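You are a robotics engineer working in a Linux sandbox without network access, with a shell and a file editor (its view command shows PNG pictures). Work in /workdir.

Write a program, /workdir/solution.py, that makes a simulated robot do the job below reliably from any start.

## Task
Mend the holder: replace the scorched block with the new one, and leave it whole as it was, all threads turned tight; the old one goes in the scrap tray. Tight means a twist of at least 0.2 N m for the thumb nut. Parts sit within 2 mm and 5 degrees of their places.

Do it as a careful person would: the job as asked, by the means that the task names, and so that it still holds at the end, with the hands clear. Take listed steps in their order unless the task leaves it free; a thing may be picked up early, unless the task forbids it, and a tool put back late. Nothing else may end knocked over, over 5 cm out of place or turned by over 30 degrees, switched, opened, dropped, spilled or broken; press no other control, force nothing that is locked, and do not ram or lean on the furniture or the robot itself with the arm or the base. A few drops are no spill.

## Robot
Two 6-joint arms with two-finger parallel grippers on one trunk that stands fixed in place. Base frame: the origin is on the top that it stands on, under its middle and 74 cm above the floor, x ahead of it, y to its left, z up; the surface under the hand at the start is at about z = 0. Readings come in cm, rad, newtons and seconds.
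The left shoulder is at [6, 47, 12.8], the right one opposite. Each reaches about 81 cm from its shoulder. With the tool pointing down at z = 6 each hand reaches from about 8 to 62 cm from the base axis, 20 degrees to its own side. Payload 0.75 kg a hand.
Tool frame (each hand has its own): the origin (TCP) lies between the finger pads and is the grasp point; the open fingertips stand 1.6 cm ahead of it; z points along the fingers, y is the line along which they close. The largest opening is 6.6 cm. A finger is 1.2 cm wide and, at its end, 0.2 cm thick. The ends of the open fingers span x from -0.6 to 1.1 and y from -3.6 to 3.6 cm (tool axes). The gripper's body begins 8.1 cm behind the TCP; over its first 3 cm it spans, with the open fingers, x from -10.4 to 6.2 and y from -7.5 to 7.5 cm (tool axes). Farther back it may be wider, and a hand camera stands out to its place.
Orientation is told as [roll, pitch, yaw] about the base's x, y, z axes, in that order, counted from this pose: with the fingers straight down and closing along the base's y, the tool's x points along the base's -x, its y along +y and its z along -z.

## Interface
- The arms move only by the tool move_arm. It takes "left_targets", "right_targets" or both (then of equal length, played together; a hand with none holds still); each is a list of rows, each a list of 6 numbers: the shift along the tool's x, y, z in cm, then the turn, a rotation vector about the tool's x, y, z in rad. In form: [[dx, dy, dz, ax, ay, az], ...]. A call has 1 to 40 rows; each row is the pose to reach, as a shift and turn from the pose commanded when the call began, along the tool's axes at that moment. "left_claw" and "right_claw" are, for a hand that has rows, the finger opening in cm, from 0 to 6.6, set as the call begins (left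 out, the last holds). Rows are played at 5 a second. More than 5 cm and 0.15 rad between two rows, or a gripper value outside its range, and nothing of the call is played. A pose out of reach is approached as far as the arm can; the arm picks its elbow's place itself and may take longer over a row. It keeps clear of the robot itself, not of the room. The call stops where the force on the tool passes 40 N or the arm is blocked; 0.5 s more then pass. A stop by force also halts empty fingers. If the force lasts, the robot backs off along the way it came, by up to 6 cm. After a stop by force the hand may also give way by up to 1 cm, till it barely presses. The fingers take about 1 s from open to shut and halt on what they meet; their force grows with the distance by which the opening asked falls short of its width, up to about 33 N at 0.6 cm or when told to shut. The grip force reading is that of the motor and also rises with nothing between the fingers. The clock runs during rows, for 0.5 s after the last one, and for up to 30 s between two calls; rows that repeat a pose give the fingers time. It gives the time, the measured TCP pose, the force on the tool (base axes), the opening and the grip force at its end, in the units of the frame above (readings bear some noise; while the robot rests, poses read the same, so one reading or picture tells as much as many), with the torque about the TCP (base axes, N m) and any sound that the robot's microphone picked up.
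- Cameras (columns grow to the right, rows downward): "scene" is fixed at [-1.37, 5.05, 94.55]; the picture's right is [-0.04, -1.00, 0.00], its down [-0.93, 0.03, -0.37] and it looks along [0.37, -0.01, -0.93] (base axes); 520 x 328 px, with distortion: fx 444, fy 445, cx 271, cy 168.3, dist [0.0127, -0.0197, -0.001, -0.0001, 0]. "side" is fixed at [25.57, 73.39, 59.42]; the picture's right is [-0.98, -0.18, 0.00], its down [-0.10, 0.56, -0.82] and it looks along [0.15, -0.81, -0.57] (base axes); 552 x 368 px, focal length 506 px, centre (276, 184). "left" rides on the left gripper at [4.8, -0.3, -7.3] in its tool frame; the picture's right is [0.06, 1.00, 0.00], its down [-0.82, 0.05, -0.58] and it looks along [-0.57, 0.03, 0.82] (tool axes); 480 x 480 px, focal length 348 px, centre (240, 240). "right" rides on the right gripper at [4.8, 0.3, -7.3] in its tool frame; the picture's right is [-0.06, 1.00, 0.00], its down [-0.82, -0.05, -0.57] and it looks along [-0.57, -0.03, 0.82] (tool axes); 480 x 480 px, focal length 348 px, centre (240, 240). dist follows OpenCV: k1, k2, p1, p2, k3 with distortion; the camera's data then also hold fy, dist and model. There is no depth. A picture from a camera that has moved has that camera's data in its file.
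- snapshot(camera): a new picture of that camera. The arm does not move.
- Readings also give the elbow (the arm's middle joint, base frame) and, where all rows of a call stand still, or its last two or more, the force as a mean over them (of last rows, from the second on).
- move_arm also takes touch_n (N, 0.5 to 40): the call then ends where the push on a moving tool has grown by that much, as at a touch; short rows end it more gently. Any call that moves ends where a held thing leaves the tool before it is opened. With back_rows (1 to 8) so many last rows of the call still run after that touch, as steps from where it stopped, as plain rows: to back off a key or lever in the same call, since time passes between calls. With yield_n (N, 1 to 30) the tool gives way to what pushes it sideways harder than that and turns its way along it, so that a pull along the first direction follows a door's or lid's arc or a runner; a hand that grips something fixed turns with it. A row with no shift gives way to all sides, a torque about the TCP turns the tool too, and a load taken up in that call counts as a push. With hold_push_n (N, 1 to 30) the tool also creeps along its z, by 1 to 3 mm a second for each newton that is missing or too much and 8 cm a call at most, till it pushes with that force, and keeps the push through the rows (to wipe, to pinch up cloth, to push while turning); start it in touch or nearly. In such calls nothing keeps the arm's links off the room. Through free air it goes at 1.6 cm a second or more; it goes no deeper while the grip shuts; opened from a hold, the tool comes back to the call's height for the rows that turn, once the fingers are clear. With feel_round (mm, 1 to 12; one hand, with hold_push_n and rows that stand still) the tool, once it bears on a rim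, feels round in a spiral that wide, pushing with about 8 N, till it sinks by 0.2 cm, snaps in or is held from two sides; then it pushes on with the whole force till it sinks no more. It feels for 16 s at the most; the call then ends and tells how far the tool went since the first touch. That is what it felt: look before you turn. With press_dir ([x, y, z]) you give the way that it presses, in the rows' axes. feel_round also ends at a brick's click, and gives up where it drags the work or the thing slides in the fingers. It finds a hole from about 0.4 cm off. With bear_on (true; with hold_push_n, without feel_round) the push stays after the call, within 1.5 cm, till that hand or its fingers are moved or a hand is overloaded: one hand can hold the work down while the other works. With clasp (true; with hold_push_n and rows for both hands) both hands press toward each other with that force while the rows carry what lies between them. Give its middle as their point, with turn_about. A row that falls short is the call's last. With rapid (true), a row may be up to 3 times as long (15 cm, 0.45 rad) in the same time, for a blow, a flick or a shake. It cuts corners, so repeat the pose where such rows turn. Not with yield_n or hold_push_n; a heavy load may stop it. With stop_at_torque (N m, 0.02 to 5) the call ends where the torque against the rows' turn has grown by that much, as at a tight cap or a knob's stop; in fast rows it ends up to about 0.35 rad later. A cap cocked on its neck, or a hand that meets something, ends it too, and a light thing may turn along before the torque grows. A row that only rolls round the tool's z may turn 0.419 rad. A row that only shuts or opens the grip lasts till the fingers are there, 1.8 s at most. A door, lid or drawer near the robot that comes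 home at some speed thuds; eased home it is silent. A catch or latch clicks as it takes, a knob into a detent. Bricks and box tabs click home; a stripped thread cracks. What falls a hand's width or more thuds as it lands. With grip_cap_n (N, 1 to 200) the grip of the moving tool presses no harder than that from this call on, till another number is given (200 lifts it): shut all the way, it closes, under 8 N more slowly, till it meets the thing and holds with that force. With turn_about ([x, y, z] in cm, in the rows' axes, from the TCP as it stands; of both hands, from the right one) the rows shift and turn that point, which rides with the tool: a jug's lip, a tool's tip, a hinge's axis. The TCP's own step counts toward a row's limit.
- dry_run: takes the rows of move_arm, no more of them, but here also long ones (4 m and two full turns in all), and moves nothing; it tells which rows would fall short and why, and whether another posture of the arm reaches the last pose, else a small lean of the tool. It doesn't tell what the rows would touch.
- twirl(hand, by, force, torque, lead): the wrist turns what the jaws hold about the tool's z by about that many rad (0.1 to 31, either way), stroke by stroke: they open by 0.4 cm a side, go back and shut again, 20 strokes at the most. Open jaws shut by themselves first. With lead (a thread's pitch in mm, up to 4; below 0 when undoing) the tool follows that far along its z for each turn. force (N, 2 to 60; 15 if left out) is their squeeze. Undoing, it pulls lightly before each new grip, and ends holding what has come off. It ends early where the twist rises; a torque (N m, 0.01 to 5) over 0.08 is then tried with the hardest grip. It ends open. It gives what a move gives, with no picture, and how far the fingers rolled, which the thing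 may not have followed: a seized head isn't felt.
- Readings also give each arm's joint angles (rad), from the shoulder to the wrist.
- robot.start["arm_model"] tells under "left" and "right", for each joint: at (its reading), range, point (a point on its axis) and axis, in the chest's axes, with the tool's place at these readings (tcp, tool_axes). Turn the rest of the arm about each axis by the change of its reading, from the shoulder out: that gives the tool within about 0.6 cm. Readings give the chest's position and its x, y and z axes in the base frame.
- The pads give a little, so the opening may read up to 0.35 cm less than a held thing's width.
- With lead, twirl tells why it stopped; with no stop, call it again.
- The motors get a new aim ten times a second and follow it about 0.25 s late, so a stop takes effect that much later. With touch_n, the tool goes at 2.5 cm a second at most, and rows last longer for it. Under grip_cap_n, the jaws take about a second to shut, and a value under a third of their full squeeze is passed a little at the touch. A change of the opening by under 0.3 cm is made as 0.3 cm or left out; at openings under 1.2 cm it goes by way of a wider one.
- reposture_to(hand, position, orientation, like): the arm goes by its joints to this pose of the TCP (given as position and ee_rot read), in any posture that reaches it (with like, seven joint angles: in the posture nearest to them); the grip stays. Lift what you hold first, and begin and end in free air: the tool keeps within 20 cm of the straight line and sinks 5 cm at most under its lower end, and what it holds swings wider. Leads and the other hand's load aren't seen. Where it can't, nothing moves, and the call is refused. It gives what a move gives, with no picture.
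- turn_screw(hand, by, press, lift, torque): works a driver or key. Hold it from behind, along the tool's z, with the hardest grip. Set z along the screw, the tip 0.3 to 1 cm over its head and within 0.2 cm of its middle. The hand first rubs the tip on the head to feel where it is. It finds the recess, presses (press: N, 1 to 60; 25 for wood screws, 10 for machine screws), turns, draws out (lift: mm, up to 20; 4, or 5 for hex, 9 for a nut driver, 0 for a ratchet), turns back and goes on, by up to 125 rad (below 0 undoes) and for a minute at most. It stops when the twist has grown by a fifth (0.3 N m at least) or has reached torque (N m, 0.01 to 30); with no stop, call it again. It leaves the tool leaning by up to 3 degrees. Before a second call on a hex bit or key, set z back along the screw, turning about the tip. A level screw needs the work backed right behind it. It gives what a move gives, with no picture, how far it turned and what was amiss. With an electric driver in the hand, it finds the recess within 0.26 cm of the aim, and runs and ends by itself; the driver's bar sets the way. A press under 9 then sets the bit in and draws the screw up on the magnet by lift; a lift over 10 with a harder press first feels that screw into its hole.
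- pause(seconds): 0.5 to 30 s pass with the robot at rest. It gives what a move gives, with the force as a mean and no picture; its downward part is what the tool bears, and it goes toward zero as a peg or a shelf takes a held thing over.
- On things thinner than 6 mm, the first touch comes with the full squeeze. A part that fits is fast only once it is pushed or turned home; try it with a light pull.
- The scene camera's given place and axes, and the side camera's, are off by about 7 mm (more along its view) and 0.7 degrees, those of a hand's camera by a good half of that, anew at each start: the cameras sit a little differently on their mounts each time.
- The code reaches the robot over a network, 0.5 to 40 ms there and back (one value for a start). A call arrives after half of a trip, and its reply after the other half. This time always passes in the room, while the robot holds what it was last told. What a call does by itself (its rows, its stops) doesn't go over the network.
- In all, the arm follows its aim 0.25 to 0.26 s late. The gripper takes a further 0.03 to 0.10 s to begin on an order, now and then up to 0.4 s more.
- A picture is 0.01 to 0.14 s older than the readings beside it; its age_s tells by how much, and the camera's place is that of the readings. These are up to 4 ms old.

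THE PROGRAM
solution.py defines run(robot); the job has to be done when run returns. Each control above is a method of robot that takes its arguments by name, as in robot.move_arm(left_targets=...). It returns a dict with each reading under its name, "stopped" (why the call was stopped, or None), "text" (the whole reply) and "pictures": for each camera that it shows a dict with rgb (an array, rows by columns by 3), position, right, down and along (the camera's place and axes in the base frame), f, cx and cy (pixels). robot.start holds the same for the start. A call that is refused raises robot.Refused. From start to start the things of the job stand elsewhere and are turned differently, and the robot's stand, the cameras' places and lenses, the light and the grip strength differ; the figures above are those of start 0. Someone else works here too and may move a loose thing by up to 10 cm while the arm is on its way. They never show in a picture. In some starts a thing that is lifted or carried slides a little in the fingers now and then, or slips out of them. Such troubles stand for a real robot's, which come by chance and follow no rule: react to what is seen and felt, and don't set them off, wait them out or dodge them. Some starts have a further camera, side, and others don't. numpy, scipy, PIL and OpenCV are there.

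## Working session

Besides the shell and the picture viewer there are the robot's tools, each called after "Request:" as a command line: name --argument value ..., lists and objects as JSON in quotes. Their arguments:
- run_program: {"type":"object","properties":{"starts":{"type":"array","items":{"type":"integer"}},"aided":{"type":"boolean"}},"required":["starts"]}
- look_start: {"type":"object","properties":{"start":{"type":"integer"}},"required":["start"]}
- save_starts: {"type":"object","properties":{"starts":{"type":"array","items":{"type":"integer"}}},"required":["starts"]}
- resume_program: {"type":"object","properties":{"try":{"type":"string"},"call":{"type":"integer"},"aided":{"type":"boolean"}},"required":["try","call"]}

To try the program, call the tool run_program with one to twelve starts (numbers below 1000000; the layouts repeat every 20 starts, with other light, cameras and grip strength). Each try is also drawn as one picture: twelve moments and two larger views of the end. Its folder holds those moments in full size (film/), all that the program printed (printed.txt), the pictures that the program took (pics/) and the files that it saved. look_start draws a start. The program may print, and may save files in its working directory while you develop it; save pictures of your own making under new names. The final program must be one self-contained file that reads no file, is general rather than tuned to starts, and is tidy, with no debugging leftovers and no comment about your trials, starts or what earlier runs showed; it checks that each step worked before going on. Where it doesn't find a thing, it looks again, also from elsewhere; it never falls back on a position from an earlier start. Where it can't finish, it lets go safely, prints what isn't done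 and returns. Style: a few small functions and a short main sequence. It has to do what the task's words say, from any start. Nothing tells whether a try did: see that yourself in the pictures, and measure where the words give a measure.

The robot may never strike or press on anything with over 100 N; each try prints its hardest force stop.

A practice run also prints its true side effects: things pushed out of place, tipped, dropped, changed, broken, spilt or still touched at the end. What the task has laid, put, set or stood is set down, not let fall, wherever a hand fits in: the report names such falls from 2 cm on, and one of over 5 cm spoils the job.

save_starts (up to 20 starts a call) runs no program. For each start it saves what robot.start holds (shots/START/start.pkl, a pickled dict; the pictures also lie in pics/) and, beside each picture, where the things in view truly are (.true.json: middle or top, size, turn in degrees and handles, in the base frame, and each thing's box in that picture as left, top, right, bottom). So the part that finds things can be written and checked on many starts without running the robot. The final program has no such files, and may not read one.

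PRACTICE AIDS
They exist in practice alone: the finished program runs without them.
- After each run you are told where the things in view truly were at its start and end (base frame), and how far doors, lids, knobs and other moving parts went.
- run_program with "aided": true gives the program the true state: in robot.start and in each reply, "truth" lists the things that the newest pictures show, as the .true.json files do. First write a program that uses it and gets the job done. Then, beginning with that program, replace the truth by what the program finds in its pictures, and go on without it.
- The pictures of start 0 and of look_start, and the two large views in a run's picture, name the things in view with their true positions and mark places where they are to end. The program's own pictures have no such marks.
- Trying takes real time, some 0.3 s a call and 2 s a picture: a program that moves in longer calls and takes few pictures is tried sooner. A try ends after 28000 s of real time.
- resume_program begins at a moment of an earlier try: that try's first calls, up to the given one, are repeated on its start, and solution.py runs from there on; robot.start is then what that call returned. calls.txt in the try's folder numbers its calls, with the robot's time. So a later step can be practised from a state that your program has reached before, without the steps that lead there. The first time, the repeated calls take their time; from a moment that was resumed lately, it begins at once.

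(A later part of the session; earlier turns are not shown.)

View /workdir/runs/044_start116/film.png

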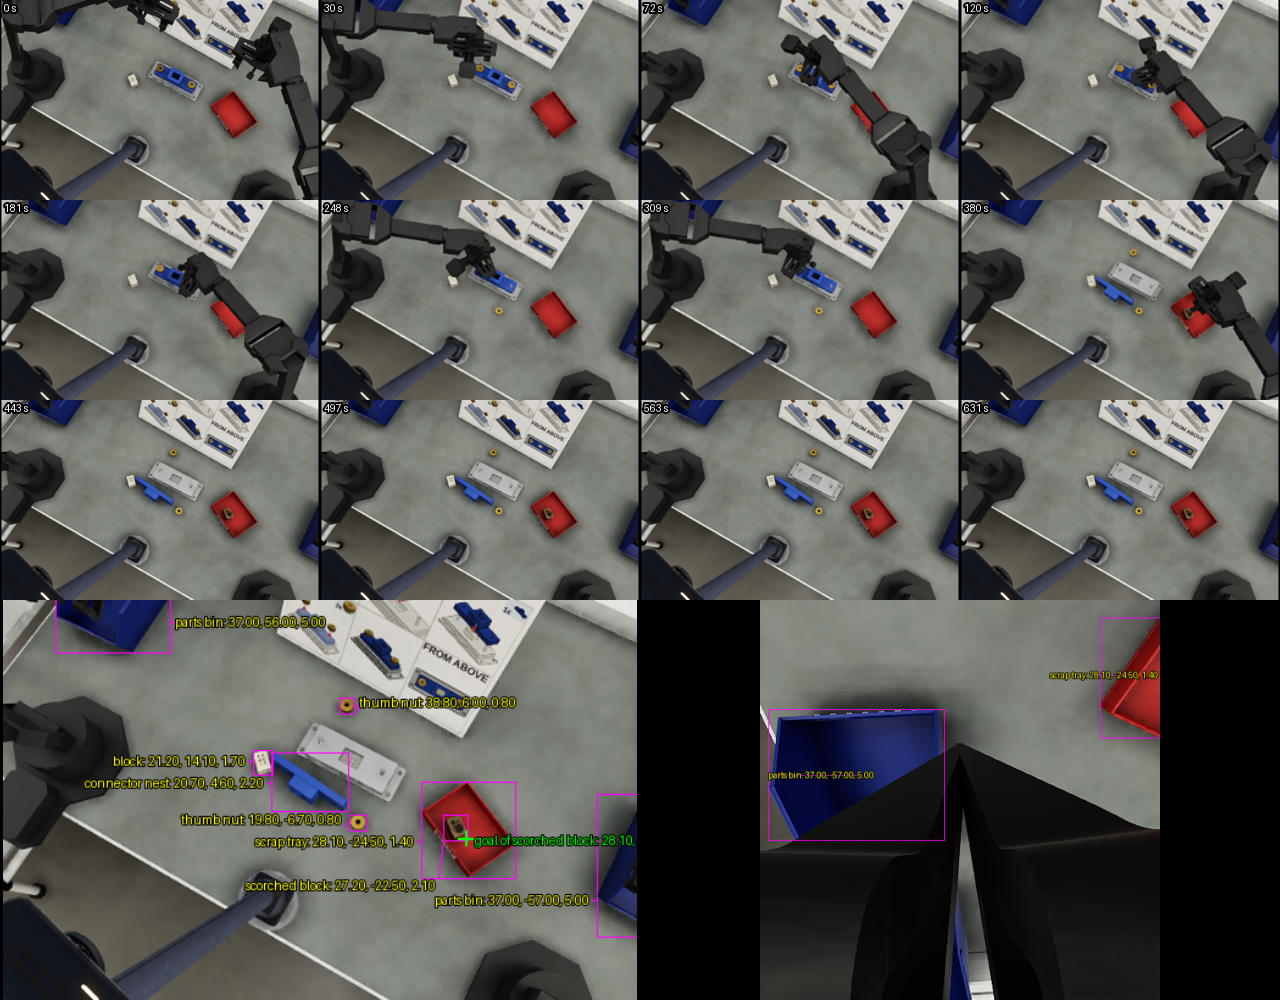

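```bash
cd /workdir && wc -l src/*.py && cat src/1*.py src/2*.py
```

```text
   83 src/10_head.py
  103 src/20_shapes.py
  160 src/30_vision.py
  117 src/35_map.py
  236 src/40_arm.py
  436 src/50_bench.py
  412 src/60_steps.py
 1547 total
"""Mend the test holder: swap its scorched block for the new one.

Lengths are in cm and poses are 4 x 4 matrices in the base frame. Each arm first
calibrates itself on the holder, by fitting the holder's edges in its hand camera.
"""
import itertools

import cv2
import numpy as np
from scipy.optimize import least_squares
from scipy.spatial.transform import Rotation


class Trouble(Exception):
    """A step did not work out."""


# ---------------------------------------------------------------- poses

def pose(place=(0, 0, 0), turn=(0, 0, 0)):
    """The pose with this origin, turned by this rotation vector."""
    T = np.eye(4)
    T[:3, :3], T[:3, 3] = cv2.Rodrigues(np.array(turn, float))[0], place
    return T


def spin(angle):
    return pose(turn=(0, 0, angle))


def inv(T):
    return np.linalg.inv(T)


def carried(T, points):
    return points @ T[:3, :3].T + T[:3, 3]


def twist(T):
    """A pose as six numbers: origin and rotation vector."""
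    return np.r_[T[:3, 3], Rotation.from_matrix(T[:3, :3]).as_rotvec()]


def nudged(T, step):
    """T shifted, and turned about its own origin, along the outer axes."""
    out = pose(turn=step[3:]) @ T
    out[:3, 3] = T[:3, 3] + step[:3]
    return out


def gap(target, T):
    """The nudge that takes T to the target."""
    return np.r_[target[:3, 3] - T[:3, 3], twist(target @ inv(T))[3:]]


def line(a, b):
    """Poses along the straight way from a to b."""
    return [nudged(a, gap(b, a) * share) for share in np.linspace(0, 1, 30)]


def pitch(angle):
    return pose(turn=(0, angle, 0))


def raised(T, dz):
    return pose((0, 0, dz)) @ T


def backed(T, distance):
    return T @ pose((0, 0, -distance))


def heading(T):
    return np.arctan2(T[1, 0], T[0, 0])


def norm(v):
    return np.linalg.norm(v, axis=-1)


DOWN = pitch(np.pi)


# ---------------------------------------------------------------- what the parts look like

def box(size_x, size_y, radius, foot, top, x=0.0, y=0.0):
    """An upright box with rounded corners; a full radius makes it a cylinder."""
    return np.array([size_x / 2 - radius, size_y / 2 - radius, radius, foot, top, x, y])


def rim(solid, z, step=0.16):
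    """Points round a box at height z, and the outward normals there."""
    half, radius, centre = solid[:2], solid[2], solid[5:]
    points, normals = [], []
    for k, out in enumerate(np.array([[1, 0], [0, 1], [-1, 0], [0, -1]])):
        along = np.array([-out[1], out[0]])
        for share in spread(2 * half[1 - k % 2], step):
            points.append((out + along * (2 * share - 1)) * half + out * radius)
            normals.append(out)
        for angle in spread(max(radius * np.pi / 2, step), step) * np.pi / 2:
            normals.append(out * np.cos(angle) + along * np.sin(angle))
            points.append((out + along) * half + normals[-1] * radius)
    return np.c_[points + centre, np.full(len(points), z)], np.c_[normals, np.zeros(len(points))]


def spread(length, step):
    count = int(round(length / step))
    return (np.arange(count) + 0.5) / max(count, 1)


class Shape:
    """A thing made of boxes. Marks are further edges on it, each the top rim of a box."""

    def __init__(self, solids, marks=(), feet=True):
        self.solids, self.marks, self.feet = list(solids), list(marks), feet
        rims = [rim(s, s[4]) for s in self.solids + self.marks]
        rims += [rim(s, s[3]) for s in self.solids if feet]
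        self.points, normals = (np.vstack(part) for part in zip(*rims))
        self.tangents = np.cross((0, 0, 1), normals)
        self.hull = np.vstack([rim(s, z, 0.4)[0] for s in self.solids for z in s[3:5]])
        self.size = self.hull.max(0) * (2, 2, 1)
        self.middle = np.array([0, 0, self.solids[-1][3:5].mean()])

    def holds(self, points):
        inside = np.zeros(points.shape[:-1], bool)
        for s in self.solids:
            out = np.abs(points[..., :2] - s[5:]) - s[:2]
            depth = norm(np.maximum(out, 0)) + np.minimum(out.max(-1), 0) - s[2]
            inside |= (depth < -0.005) & (points[..., 2] > s[3] + 0.005) & (points[..., 2] < s[4] - 0.005)
        return inside

    def hides(self, points, eye):
        rays = (eye - points) / norm(eye - points)[:, None]
        return self.holds(points[:, None] + rays[:, None] * np.arange(0.1, 7, 0.2)[:, None]).any(1)

    def edges(self, eye):
        """Points and directions of the edges seen from the eye, upright outlines included."""
        points, tangents = [self.points], [self.tangents]
        for s in self.solids:
            ring = rim(s, 0, 0.04)[0]
            rays = ring - eye
            bearing = np.angle((rays[:, 0] + 1j * rays[:, 1]) / complex(*(s[5:] - eye[:2])))
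            heights = s[3] + spread(s[4] - s[3], 0.16)[1:-1] * (s[4] - s[3])
            for corner in ring[[bearing.argmin(), bearing.argmax()]] if np.ptp(bearing) < 3 else ():
                points.append(corner + np.outer(heights, (0, 0, 1)))
                tangents.append(np.tile((0.0, 0.0, 1.0), (len(heights), 1)))
        points, tangents = np.vstack(points), np.vstack(tangents)
        seen = ~self.hides(points, eye)
        return points[seen], tangents[seen]


class Fingers:
    """The outline of both fingers in the tool frame, as the hand camera sees it."""
    CORNERS = np.array([[1.268, 1.103, -0.5], [0.828, 0.166, 1.658], [0.828, 0.016, 1.658],
                        [-0.16, 0.014, 1.658], [-1.506, 0.391, -2.0]])

    def __init__(self, width):
        self.chains = [(self.CORNERS + (0, width / 2, 0)) * (1, side, 1) for side in (1, -1)]

    def edges(self, eye):
        runs = [(a, b - a) for chain in self.chains for a, b in zip(chain, chain[1:])]
        points = [a + np.outer(spread(norm(d), 0.1), d) for a, d in runs]
        return np.vstack(points), np.vstack([np.tile(d / norm(d), (len(p), 1)) for (_, d), p in zip(runs, points)])


def rod(width, foot, top, y=0.0):
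    return box(width, width, width / 2, foot, top, y=y)


def shifted(boxes, T):
    return [b + (0, 0, 0, T[2, 3], T[2, 3], T[0, 3], T[1, 3]) for b in boxes]


# A thing's frame lies under its middle, with y along its length.
STUDS, STUD_TOP, PITCH, POCKET = (-6.4, 6.4), 4.54, 0.125, box(2.96, 3.97, 0, 1.4, 2.4)
BASE = Shape([box(7.15, 20.07, 0.57, 0, 0.49), box(6.32, 16.3, 0.36, 0.49, 2.4)]
             + [rod(0.78, 2.4, 4.44, y) for y in STUDS],
             [POCKET] + [rod(0.58, 0, STUD_TOP, y) for y in STUDS], feet=False)
NEST = Shape([box(4.4, 16, 0.62, 0, 1.4), box(4.4, 5.2, 0.34, 1.4, 3.6)],
             [box(2.3, 3.1, 0, 0, 3.6)] + [rod(0.86, 0, 1.4, y) for y in STUDS])
NUT = Shape([rod(1.6, 0, 0.5), rod(2.69, 0.5, 1.59)], [rod(0.89, 0, 1.6), rod(0.89, 0, -0.01)])
BLOCK = Shape([box(2.61, 3.61, 0.18, 0, 2.39)])
PINS = Shape([box(1.1, 1.9, 0.1, 2.4, 3.4)])
TRAY, TRAY_FLOOR = Shape([box(10, 14, 0.1, 0, 2.8)], feet=False), 0.4
```

```bash
cd /workdir && cat src/30*.py src/35*.py src/40*.py
```

```text
# ---------------------------------------------------------------- fitting shapes to hand pictures

def camera_pose(picture):
    T = pose(picture["position"])
    T[:3, :3] = Rotation.from_matrix(np.c_[picture["right"], picture["down"], picture["along"]]).as_matrix()
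    return T


def colours(rgb, seen=True):
    """Masks of the colours that matter, judged against the table's, which is the median of all that is greyish."""
    logs = np.log(rgb.astype(np.float32) + 8)
    table = seen & (np.ptp(rgb, axis=2) < 0.42 * rgb.max(2)) & (rgb.max(2) > 50)
    red, green, blue = np.moveaxis(logs - np.median(logs[table], 0), -1, 0)
    light, tint = (red + green + blue) / 3, (red - green) + 1j * (green - blue)
    hue = np.where(np.abs(tint) > 0.25, np.angle(tint, deg=True), np.nan)
    return {"table": (light > -0.6) & (light < 0.22) & (np.abs(tint) < 0.12), "white": (light > 0.22) & np.isnan(hue),
            "red": np.abs(hue) < 20, "brown": np.abs(hue - 39) < 18, "brass": np.abs(hue - 80) < 22,
            "blue": np.abs(hue + 120) < 30}


def metal(rgb, holder):
    """Of these pixels on the holder, those of its bare base, which is as bright as the new block but more bluish."""
    warmth = np.log((rgb[..., 0] + 8.0) / (rgb[..., 2] + 8.0))
    return holder & (warmth < np.median(warmth[holder]) + 0.04) if holder.any() else holder


class View:
    """One hand picture. Poses passed to it are in the camera's frame."""

    def __init__(self, picture):
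        self.rgb, self.focal = picture["rgb"], picture["f"]
        self.centre = np.array([picture["cx"], picture["cy"]]) - 0.5
        lab = cv2.cvtColor(self.rgb.astype(np.float32) / 255, cv2.COLOR_RGB2Lab)
        self.lab = cv2.GaussianBlur(lab * np.float32([2.2, 1.5, 1.5]), (0, 0), 0.7)
        self.masks, self.free = colours(self.rgb), np.zeros(self.rgb.shape[:2], np.uint8)
        self.free[4:-4, 4:-4], self.focus = 1, 1

    def pixels(self, points):
        return points[..., :2] / np.maximum(points[..., 2:], 0.5) * self.focal + self.centre

    def cover(self, outline, margin=5):
        """Leave out the part of the picture within this outline."""
        outline = [np.int32(np.round(outline))]
        cv2.fillPoly(self.free, outline, 0)
        cv2.polylines(self.free, outline, True, 0, 2 * margin)

    def cover_fingers(self, tool, width):
        for chain in Fingers(width).chains:
            p = self.pixels(carried(tool, chain))
            outer, inner = p[1] + 6 * (p[0] - p[1]), p[3] + 4 * (p[4] - p[3])
            self.cover(np.vstack([outer, p[1:4], inner, (outer[0], inner[1])]))

    def silhouette(self, shape, T):
        return cv2.convexHull(np.int32(np.round(self.pixels(carried(T, shape.hull)))))[:, 0]

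    def area(self, shape, T, margin=0):
        """A mask of the shape's silhouette, widened by so many pixels."""
        outline = self.silhouette(shape, T)
        inside = cv2.fillConvexPoly(np.zeros_like(self.free), outline, 1)
        return cv2.polylines(inside, [outline], True, 1, 2 * margin + 1) & self.free > 0

    def share(self, colour, area):
        return self.masks[colour][area].sum() / max(area.sum(), 1)

    def focus_on(self, colour, holder):
        """Have search() heed only edges near this colour. The holder's pose tells its metal from what is white."""
        grey = self.area(BASE, holder) & (self.masks["white"] | self.masks["table"])
        self.masks["white"] = (self.masks["white"] | grey) & ~metal(cv2.blur(self.rgb, (3, 3)), grey)
        patches = cv2.morphologyEx(np.uint8(self.masks[colour]), cv2.MORPH_OPEN, np.ones((5, 5)))
        self.focus = np.maximum(cv2.dilate(patches, np.ones((15, 15))), np.float32(0.2))

    def outline(self, shape, T):
        """The shape's visible edge points, their pixels and the edges' normals in the picture."""
        points, tangents = shape.edges(inv(T)[:3, 3])
        pixels = self.pixels(carried(T, points))
        way = self.pixels(carried(T, points + 0.02 * tangents)) - pixels
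        return points, pixels, np.c_[way[:, 1], -way[:, 0]] / (norm(way)[:, None] + 1e-9)

    def is_free(self, pixels):
        column, row = np.clip(np.int32(np.round(pixels)), 0, np.array(self.free.shape[::-1]) - 1).T
        return self.free[row, column] > 0

    def nearest_edges(self, pixels, normals, reach):
        """How far along each normal the strongest edge lies, and a weight for it."""
        steps = np.arange(-reach - 1.5, reach + 1.6, 0.5)
        along = normals[:, None, None, ::-1] * (1, -1) * np.array([-2.0, 0.0, 2.0])[:, None]
        grid = pixels[:, None, None] + normals[:, None, None] * steps[:, None, None] + along
        samples = cv2.remap(self.lab, grid.reshape(len(pixels), -1, 2).astype(np.float32), None, cv2.INTER_LINEAR,
                            borderMode=cv2.BORDER_REPLICATE).reshape(len(pixels), len(steps), 3, 3).mean(2)
        slope, steps = norm(samples[:, 4:] - samples[:, :-4]), steps[2:-2]
        peaks = (slope[:, 1:-1] >= slope[:, :-2]) & (slope[:, 1:-1] >= slope[:, 2:])
        best = np.argmax(peaks * (np.sqrt(slope) * np.exp(-0.5 * (steps / reach) ** 2))[:, 1:-1], 1) + 1
        before, peak, after = (slope[np.arange(len(best)), best + k] for k in (-1, 0, 1))
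        bend = np.minimum(before - 2 * peak + after, -1e-6)
        offsets = steps[best] + np.clip(0.25 * (before - after) / bend, -0.5, 0.5)
        usable = peaks.any(1) & (peak > 5) & self.is_free(pixels + normals * offsets[:, None])
        return offsets, usable * np.minimum(peak / 20, 1)

    def fit(self, shape, guess, covariance, reaches=(8, 6, 4, 3, 2, 2), start=None):
        """Refine a pose that has this covariance in the shape's own axes.

        Gives the pose, the information that the picture holds on it, and the share of edges that match.
        """
        T, prior = guess if start is None else start, inv(covariance)
        for reach in reaches:
            points, pixels, normals = self.outline(shape, T)
            free = self.is_free(pixels)
            if free.sum() < 15:
                return guess, np.zeros((6, 6)), 0.0
            points, pixels, normals = points[free], pixels[free], normals[free]
            offsets, weights = self.nearest_edges(pixels, normals, reach)
            q = carried(T, points)
            pull = np.c_[normals, -(normals * q[:, :2]).sum(1) / q[:, 2]] * self.focal / q[:, 2:] @ T[:3, :3]
            J, step, drift = np.c_[pull, np.cross(points, pull)], np.zeros(6), twist(inv(guess) @ T)
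            for _ in range(5):
                misses = offsets - J @ step
                trust = weights / (1 + (4 * misses / reach) ** 2) / (1 + reach / 2) ** 2
                information = J.T @ (J * trust[:, None])
                step = np.linalg.solve(information + prior, J.T @ (trust * offsets) - prior @ drift)
            T = T @ pose(step[:3], step[3:])
        return T, information, np.mean((weights > 0) & (np.abs(misses) < 1))

    def search(self, shape, guesses, reach):
        """Slide each guess over the picture by up to reach pixels; gives (slid, guess) pairs, the best match first."""
        smooth = cv2.GaussianBlur(self.lab, (0, 0), 1.6)
        gx, gy = cv2.Sobel(smooth, -1, 1, 0) / 8, cv2.Sobel(smooth, -1, 0, 1) / 8
        across = [norm(gx * np.cos(a) + gy * np.sin(a)) for a in np.arange(8) * np.pi / 8]
        maps = [np.pad(np.clip(across[k] - across[k - 4], 0, 5) * self.free * self.focus, 2 * reach) for k in range(8)]
        size, found = 2 * reach + 1, []
        for T in guesses:
            _, pixels, normals = self.outline(shape, T)
            slants = np.int32(np.round(np.arctan2(normals[:, 1], normals[:, 0]) * 8 / np.pi)) % 8
            score = np.zeros((size, size), np.float32)
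            for (x, y), k in zip(np.int32(np.round(pixels)) + reach, slants):
                if 0 <= min(x, y) and max(x, y) + size <= len(maps[k]):
                    score += maps[k][y:y + size, x:x + size]
            shift = np.array(cv2.minMaxLoc(score)[3]) - reach
            middle = np.median(pixels, 0) - self.centre
            swing = Rotation.align_vectors([np.r_[middle + shift, self.focal]], [np.r_[middle, self.focal]])[0]
            found.append((score.max() / np.sqrt(len(pixels)), pose(turn=swing.as_rotvec()) @ T, T))
        return [f[1:] for f in sorted(found, key=lambda f: -f[0])]

    def find(self, shape, guess, covariance, reach):
        """Like fit, for a pose that may be far off: the best fit from several likely poses."""
        steps = np.random.default_rng(0).multivariate_normal(np.zeros(6), covariance, 50)
        starts = [T for T, _ in self.search(shape, [guess @ pose(step[:3], step[3:]) for step in steps], reach)[:5]]
        fits = [self.fit(shape, guess, covariance, (16, 12, 8, 6, 4, 3, 2, 2), start) for start in [guess] + starts]
        return max(fits, key=lambda fit: fit[2] * np.trace(fit[1]) ** 0.1)


def doubt(*sigmas):
    """A covariance from three sigmas in cm and three in degrees."""
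    return np.diag(np.r_[sigmas[:3], np.radians(sigmas[3:])] ** 2)


def root(information):
    values, axes = np.linalg.eigh(information)
    return np.sqrt(np.maximum(values, 0))[:, None] * axes.T


# ---------------------------------------------------------------- the table from above

CELL, LEAFLET_WIDTH, BIN_HEIGHT, POST_HEIGHT = 0.25, 42, 10.5, 40
GRID = np.dstack(np.meshgrid(np.arange(0, 66, CELL), np.arange(-60, 60, CELL), indexing="ij"))


def cells(points):
    index = np.int32(np.round((points[..., :2] - GRID[0, 0]) / CELL))
    return tuple(np.moveaxis(np.clip(index, 0, np.array(GRID.shape[:2]) - 1), -1, 0))


def morph(image, operation, radius):
    size = 2 * round(radius / CELL) + 1
    return cv2.morphologyEx(np.float32(image), operation, cv2.getStructuringElement(cv2.MORPH_ELLIPSE, (size, size)))


def depth_in(mask):
    return cv2.distanceTransform(np.uint8(mask), cv2.DIST_L2, 5) * CELL


def blobs(mask):
    return cv2.findContours(np.uint8(mask), cv2.RETR_EXTERNAL, cv2.CHAIN_APPROX_SIMPLE)[0]


def filled(mask, least_area=0):
    large = [blob for blob in blobs(mask) if cv2.contourArea(blob) * CELL ** 2 >= least_area]
    return cv2.drawContours(np.zeros(mask.shape, np.uint8), large, -1, 1, -1) > 0


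def relief(solids, T):
    """The height map of these boxes at this pose."""
    heights = np.zeros(GRID.shape[:2], np.float32)
    for solid in sorted(solids, key=lambda s: s[4]):
        corners = carried(T, np.vstack([rim(solid, z, 0.4)[0] for z in solid[3:5]]))
        cv2.fillConvexPoly(heights, cv2.convexHull(np.c_[cells(corners)[::-1]]), corners[:, 2].max())
    return heights


class Plan:
    """Any camera's picture, redrawn as a map of the table's colours."""
    LEVEL = 2.0

    def __init__(self, picture, camera, holder=None):
        self.eye = camera[:3, 3]
        points = carried(inv(camera), np.dstack([GRID, np.full(GRID.shape[:2], self.LEVEL)]))
        focal, size = picture["f"], np.array(picture["rgb"].shape[1::-1])
        lens = np.array([[focal, 0, picture["cx"]], [0, picture.get("fy", focal), picture["cy"]], [0, 0, 1]])
        pixels = cv2.projectPoints(points.reshape(-1, 3), np.zeros(3), np.zeros(3), lens, picture.get("dist"))[0]
        pixels = np.float32(pixels).reshape(GRID.shape) - 0.5
        self.seen = (points[..., 2] > 0.6 * norm(points)) & ((pixels > 1) & (pixels < size - 2)).all(2)
        self.rgb = cv2.remap(picture["rgb"], pixels, None, cv2.INTER_LINEAR)
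        self.masks = {name: mask & self.seen for name, mask in colours(self.rgb, self.seen).items()}
        self.holder = np.zeros_like(self.seen)
        if holder is not None:
            self.holder = morph(relief(BASE.solids, holder), cv2.MORPH_DILATE, 0.5) > 0
        self.furniture, self.heights = self.measure(self.find_furniture())
        self.masks["white"] &= ~metal(self.rgb, self.holder & self.masks["white"])

    def find_furniture(self):
        """Where large things stand, but for the holder and the tray. At the sides they may be cut off, or unseen."""
        things = np.any([mask for name, mask in self.masks.items() if name != "table"], 0) & ~self.holder
        side = np.abs(GRID[..., 1])
        loose = morph(things & ~filled(things, 100) & (side < 43) | self.masks["red"], cv2.MORPH_DILATE, 1) > 0
        clutter = self.seen & ~self.masks["table"] & ~self.holder & ~loose
        bulky = morph(filled(morph(clutter, cv2.MORPH_CLOSE, 1)), cv2.MORPH_OPEN, 2.5) > 0
        return filled(bulky, 220) | bulky & (side > 38) | (side > np.where(self.seen, 55, 34))

    def measure(self, furniture):
        """The furniture's place and height map. It is as high as a bin, but for the white leaflet, which leans back
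        from its front edge; what lies before that edge is no furniture."""
        white = morph(self.masks["white"] & (depth_in(~furniture) < 1.2), cv2.MORPH_CLOSE, 1)
        sheet = max(blobs(white), key=cv2.contourArea, default=None)
        if sheet is None or cv2.contourArea(cv2.convexHull(sheet)) * CELL ** 2 < 100:
            return furniture, np.minimum(2 * depth_in(furniture), 27)
        hull = cv2.approxPolyDP(cv2.convexHull(sheet), 1 / CELL, True)
        corners = hull[:, 0, ::-1] * CELL + GRID[0, 0]
        a, b = max(zip(corners, np.roll(corners, -1, 0)), key=lambda ends: ends[1][1] - ends[0][1])
        along, half, inset = (b - a) / norm(b - a), max(norm(b - a), LEAFLET_WIDTH) / 2, depth_in(self.seen)
        middle = b - along * half if inset[cells(a)] < inset[cells(b)] else a + along * half
        behind, beside = (GRID - middle) @ (along[1], -along[0]), np.abs((GRID - middle) @ along) - half
        off_sheet = depth_in(cv2.fillConvexPoly(np.ones_like(white), hull, 0))
        furniture = furniture & ((behind > 0) | (off_sheet < 0.3) | (beside > 6) | (np.abs(GRID[..., 1]) > 34))
        leaflet = np.clip(1.45 * behind, 0, 27) * (beside < 1)
        return furniture, np.maximum(leaflet, BIN_HEIGHT * (furniture & (off_sheet > 2.5)))

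    def correct(self, other):
        """Where another map shows the table, there is no bin."""
        self.heights[(morph(other.masks["table"], cv2.MORPH_CLOSE, 2.5) > 0) & (self.heights == BIN_HEIGHT)] = 0

    def candidates(self, colour, size):
        """Poses of the patches that have this colour and about this size, the best first.

        Furniture is left out, but for its very edge where a brass nut may have rolled against it.
        """
        clear = depth_in(self.furniture) < 2.5 if colour == "brass" else depth_in(~self.furniture) > 0.6
        mask = self.masks[colour] & clear
        found = []
        for blob in blobs(morph(morph(mask, cv2.MORPH_CLOSE, 0.5), cv2.MORPH_OPEN, 0.5)):
            corners = cv2.boxPoints(cv2.minAreaRect(blob))[:, ::-1] * CELL + GRID[0, 0]
            short, long = sorted(np.diff(corners[:3], axis=0), key=norm)
            misfit = np.abs(np.log((norm(np.array([short, long])) + CELL) / size[:2])).max()
            ray = np.r_[corners.mean(0), self.LEVEL] - self.eye
            place = self.eye + ray * (0.7 * size[2] - self.eye[2]) / ray[2]
            if misfit < 0.6:
                found.append((misfit, pose((*place[:2], 0), (0, 0, np.arctan2(-long[0], long[1])))))
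        return [T for _, T in sorted(found, key=lambda f: f[0])]

    def find_holder(self):
        """The holder's pose, from a blue plate with a brass nut at each end."""
        nuts = [T[:3, 3] for T in self.candidates("brass", (2.6, 2.6, 7.2))]
        for nest in self.candidates("blue", (4.4, 14, 6)):
            for a, b in itertools.permutations(nuts, 2):
                if b[1] > a[1] and abs(norm(b - a) - np.ptp(STUDS)) < 1 and norm((a + b) / 2 - nest[:3, 3]) < 2:
                    return pose((a + b) / 2, (0, 0, np.arctan2(a[0] - b[0], b[1] - a[1])))
        return None


# ---------------------------------------------------------------- one arm

class Arm:
    """Moves one arm by its true tool pose, which differs from the reading by the calibrated errors."""
    JOINTS = [0, 1, 3, 4, 5, 6]
    # Expected size of the errors: camera mount (shift, turn), joint zeros, shift of the whole arm.
    SIGMAS = np.r_[[0.5] * 3, np.radians([0.4, 0.4, 0.4, 3, 0.6, 0.7, 3, 3, 3]), 2.0, 2.0, 0.4]
    FRICTION = np.array([3.6, 9.7, 5.8, 0.3, 0.3, 3.6]) / 1000  # rad by which a joint trails its command
    STIFFNESS = np.array([200, 340, 205, 55, 55, 12])  # N m per rad
    SLACK = doubt(0.025, 0.025, 0.025, 0.12, 0.12, 0.12)

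    def __init__(self, robot, side):
        self.robot, self.side, self.reply = robot, side, robot.start
        self.outward = 1 if side == "left" else -1
        model = robot.start["arm_model"][side]
        self.zero, self.limits, self.axes, self.pivots = (
            np.array(model[key])[self.JOINTS] for key in ("at", "range", "axis", "point"))
        self.pivots = self.pivots + robot.start["chest position"]
        self.zero_pose = pose(np.add(model["tcp"], robot.start["chest position"]))
        self.zero_pose[:3, :3] = Rotation.from_matrix(np.transpose(model["tool_axes"])).as_matrix()
        self.command = self.reading()
        self.given_mount = inv(self.reading()) @ camera_pose(robot.start["pictures"][side])
        self.part, self.grip = None, None
        self.forget()

    def forget(self):
        self.errors, self.covariance, self.sightings = np.zeros(15), np.diag(self.SIGMAS ** 2), []

    def get(self, name):
        return np.array(self.reply[f"{self.side}_{name}"])

    def joints(self):
        return self.get("joint angles")[self.JOINTS]

    def reading(self):
        return pose(self.get("position"), Rotation.from_euler("xyz", self.get("ee_rot")).as_rotvec()) @ DOWN

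    def forward(self, joints):
        """The tool pose at these joint angles, and its Jacobian."""
        T, axes, pivots = np.eye(4), [], []
        for axis, pivot, angle in zip(self.axes, self.pivots, joints - self.zero):
            axes.append(T[:3, :3] @ axis)
            pivots.append(carried(T, pivot))
            turn = pose(turn=axis * angle)
            turn[:3, 3] = pivot - turn[:3, :3] @ pivot
            T = T @ turn
        T = T @ self.zero_pose
        return T, np.c_[np.cross(axes, T[:3, 3] - pivots), axes].T

    def inverse(self, target):
        """Joint angles that come as near as can be to a tool pose, and whether they get there within their limits."""
        joints = self.zero.copy()
        for _ in range(25):
            T, J = self.forward(joints)
            miss = gap(target, T)
            if np.abs(miss).max() < 1e-3:
                break
            step = np.linalg.lstsq(J, miss, rcond=1e-4)[0]
            joints += step * np.r_[[min(1, 0.5 / np.abs(step[:5]).max())] * 5, 1]
        joints[5] = (joints[5] + np.pi) % (2 * np.pi) - np.pi
        room = np.minimum(joints - self.limits[:, 0], self.limits[:, 1] - joints) - (0.1, 0.1, 0.3, 1.5, 0.1, 0.15)
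        return joints, np.abs(miss).max() < 1e-3 and room.min() > 0 and joints[4] > 0.25

    def offset(self, joints, errors):
        """The nudge from the read tool pose to the true one."""
        T, J = self.forward(joints)
        sag = np.eye(6)[2] * (0.021 + 0.00093 * (J[2, 2] - J[2, 4]))
        return gap(self.forward(joints + errors[6:12] + sag)[0], T) + np.r_[errors[12:], 0, 0, 0]

    def tool(self):
        return nudged(self.reading(), self.offset(self.joints(), self.errors))

    def mount(self, errors=None):
        errors = self.errors if errors is None else errors
        return nudged(self.given_mount, errors[:6])

    # -- seeing

    def picture(self):
        return self.robot.snapshot(camera=self.side)["pictures"][self.side]

    def look(self, fingers=True):
        """A picture with the fingers masked, and the camera's true pose."""
        view = View(self.picture())
        if fingers:
            view.cover_fingers(inv(self.mount()), self.get("width"))
        return view, self.tool() @ self.mount()

    def learn(self, view, shape, predict, least_match):
        """Fit a shape whose pose in the camera is predict(errors), and update the errors from it."""
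        guess, steps = predict(self.errors), np.diag(self.SIGMAS) * 0.01
        J = np.transpose([twist(inv(guess) @ predict(self.errors + step)) / step.max() for step in steps])
        seen, information, match = view.find(shape, guess, 2 * (J @ self.covariance @ J.T + self.SLACK), 90)
        if match < least_match:
            return False
        information = inv(inv(information + np.eye(6) * 1e-3) + self.SLACK)
        self.sightings.append((predict, inv(seen), root(information)))

        def misses(scaled):
            return np.concatenate([scaled] + [weight @ twist(back @ expected(scaled * self.SIGMAS))
                                              for expected, back, weight in self.sightings])
        best = least_squares(misses, self.errors / self.SIGMAS, loss="soft_l1", f_scale=2, max_nfev=8)
        self.errors = best.x * self.SIGMAS
        self.covariance = inv(best.jac.T @ best.jac) * np.outer(self.SIGMAS, self.SIGMAS)
        return True

    def learn_mount(self):
        view, _ = self.look(fingers=False)
        return self.learn(view, Fingers(self.get("width")), lambda errors: inv(self.mount(errors)), 0.85)

    def learn_from(self, shape, place):
        reading, joints = self.reading(), self.joints()
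        return self.learn(self.look()[0], shape, lambda errors: inv(
            nudged(reading, self.offset(joints, errors)) @ self.mount(errors)) @ place, 0.65)

    # -- moving

    def play(self, rows, claw=None, **options):
        """Play rows of move_arm and keep track of the commanded pose; gives the reason of a stop."""
        rows = np.array(rows, float)
        if claw is not None:
            options[f"{self.side}_claw"] = float(claw)
        self.reply = self.robot.move_arm(**{f"{self.side}_targets": rows.tolist()}, **options)
        stopped, last = self.reply["stopped"], rows[-1]
        if not stopped:
            self.command = self.command @ pose(last[:3], last[3:])
        elif "row's line" in stopped and norm(last[:3]) > 0.05 and norm(last[3:]) < 0.05:
            share = (inv(self.command) @ self.reading())[:3, 3] @ last[:3] / (last[:3] @ last[:3])
            self.command = self.command @ pose(last[:3] * share, last[3:] * np.clip(share, 0, 1))
        else:
            self.command = self.reading()
        lag = gap(self.command, self.reading())
        if norm(lag[:3]) > 4 or norm(lag[3:]) > 0.2:
            self.command, stopped = self.reading(), stopped or "the arm fell short"
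        return stopped

    def send(self, command, pace, **options):
        """Move the commanded pose in a straight line, by pace cm a row."""
        way = twist(inv(self.command) @ command)
        count = int(np.clip(np.ceil(max(norm(way[:3]) / pace, norm(way[3:]) / 0.13)), 1, 40))
        return self.play(np.outer(np.arange(1, count + 1) / count, way), **options)

    def roll(self, angle, sink=0.0, pace=0.4, **options):
        """Turn about the tool's z; positive turns are clockwise seen from above."""
        count = int(np.clip(np.ceil(abs(angle) / pace), 1, 40))
        return self.play(np.outer(np.arange(1, count + 1) / count, (0, 0, sink, 0, 0, angle)), **options)

    def bear(self, target, force):
        """Press straight down with this force, over the target. Just lowering the command would push outward too."""
        J = self.forward(self.joints())[1]
        give = J @ (-J[2] * force / 100 / self.STIFFNESS)
        return self.send(nudged(self.reading(), give + gap(target, self.tool()) * (1, 1, 0, 1, 1, 1)), pace=0.4)

    def stir(self, radius=0.55):
        """Swing the command round in circles and back to where it was, to shake a pressed part into its hole."""
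        phases = np.arange(1, 25) * np.pi / 4
        swell = np.minimum(1, 1.5 * np.sin(phases / 6))
        rows = np.outer(np.cos(phases), (radius, 0, 0, 0, 0, 0)) + np.outer(np.sin(phases), (0, radius, 0, 0, 0, 0))
        rows[:, 5] = 0.025 * np.sin(1.6 * phases)
        return self.play(rows * swell[:, None])

    def jaws(self, width):
        return self.play([np.zeros(6)], min(width, 6.6), grip_cap_n=34)

    def wrist(self, joints=None):
        """How far the wrist is rolled, in the sense of roll()."""
        return (self.joints() if joints is None else joints)[5] * np.sign(self.axes[5] @ self.zero_pose[:3, 2])

    def wrist_at(self, target):
        return self.wrist(self.inverse(self.uncorrected(target))[0])

    def uncorrected(self, target):
        """The reading at which the tool is at this true pose."""
        joints, solved = self.inverse(target)
        return nudged(target, -self.offset(joints if solved else self.joints(), self.errors))

    def reaches(self, target, rise=5):
        """Whether the arm reaches this pose and the one so far above it, with the hand clear of the camera's post."""
        if norm(carried(target, np.outer((0, -10, -20), (0, 0, 1)))[:, :2]).min() < 9:
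            return False
        return all(self.inverse(self.uncorrected(raised(target, dz)))[1] for dz in (0, rise))

    def go(self, target, **options):
        """Go straight to a true tool pose, ending up to 1 cm above it; a pose that is too far is drawn in."""
        before, inward = self.joints(), (self.pivots[1] - target[:3, 3]) * (1, 1, 0)
        nearer = (pose(inward / norm(inward) * pull) @ target for pull in range(5))
        target = next((T for T in nearer if self.reaches(T, 0)), target)
        stopped = self.send(raised(self.uncorrected(target), 0.3), 1.2 if self.part else 3.0, **options)
        if not stopped:
            self.anchor(before)
        return stopped

    def bend_elbow(self):
        """A stretched arm no longer follows straight moves, so bring it back by its joints."""
        if self.joints()[2] < 0.15:
            joints = self.joints() + (0, -0.35, 0.6, 0, -0.25, 0)
            T = self.forward(joints)[0] @ DOWN
            self.reply = self.robot.reposture_to(
                hand=self.side, position=T[:3, 3].tolist(), like=np.insert(joints, 2, 0).tolist(),
                orientation=Rotation.from_matrix(T[:3, :3]).as_euler("xyz").tolist())
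            self.command = self.reading()

    def glide(self, target, pace=1.0, free=True, **options):
        """Move a short, straight way to a true pose, leading each joint by its friction."""
        here, miss, before = self.reading(), gap(target, self.tool()), self.joints()
        J = self.forward(before)[1]
        need = np.linalg.solve(J, miss)
        lead = J @ (self.FRICTION * np.sign(need) * (np.abs(need) > 0.0008))
        count = int(np.clip(np.ceil(max(norm(miss[:3]) / pace, norm(miss[3:]) / 0.1)), 1, 38))
        shares = np.minimum(np.arange(1, count + 2) / count, 1)
        stopped = self.play([twist(inv(self.command) @ nudged(here, lead + miss * s)) for s in shares], **options)
        if free and not stopped:
            if norm(self.get("wrist_force") / (14, 14, 8)) > 1:
                return "the hand bears on something"
            self.anchor(before)
        return stopped

    def anchor(self, before):
        """After a move through free air, the command is ahead of the reading by friction alone."""
        J, moved = self.forward(self.joints())[1], self.joints() - before
        lag = np.clip(np.linalg.solve(J, gap(self.command, self.reading())), -self.FRICTION, self.FRICTION)
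        lag = np.where(np.abs(moved) > 0.0025, self.FRICTION * np.sign(moved), lag)
        self.command = nudged(self.reading(), J @ lag)

    def settle(self, target, within=(0.1, 0.1, 0.12), tries=8):
        """Glide until the tool is within so much of the target, along its own axes."""
        for _ in range(tries):
            miss = twist(inv(target) @ self.tool())
            if norm(np.r_[miss[:3] / within, miss[3:] / 0.015]) < 1.1:
                break
            stopped = self.glide(target, touch_n=12)
            if stopped:
                return stopped
        return None
```

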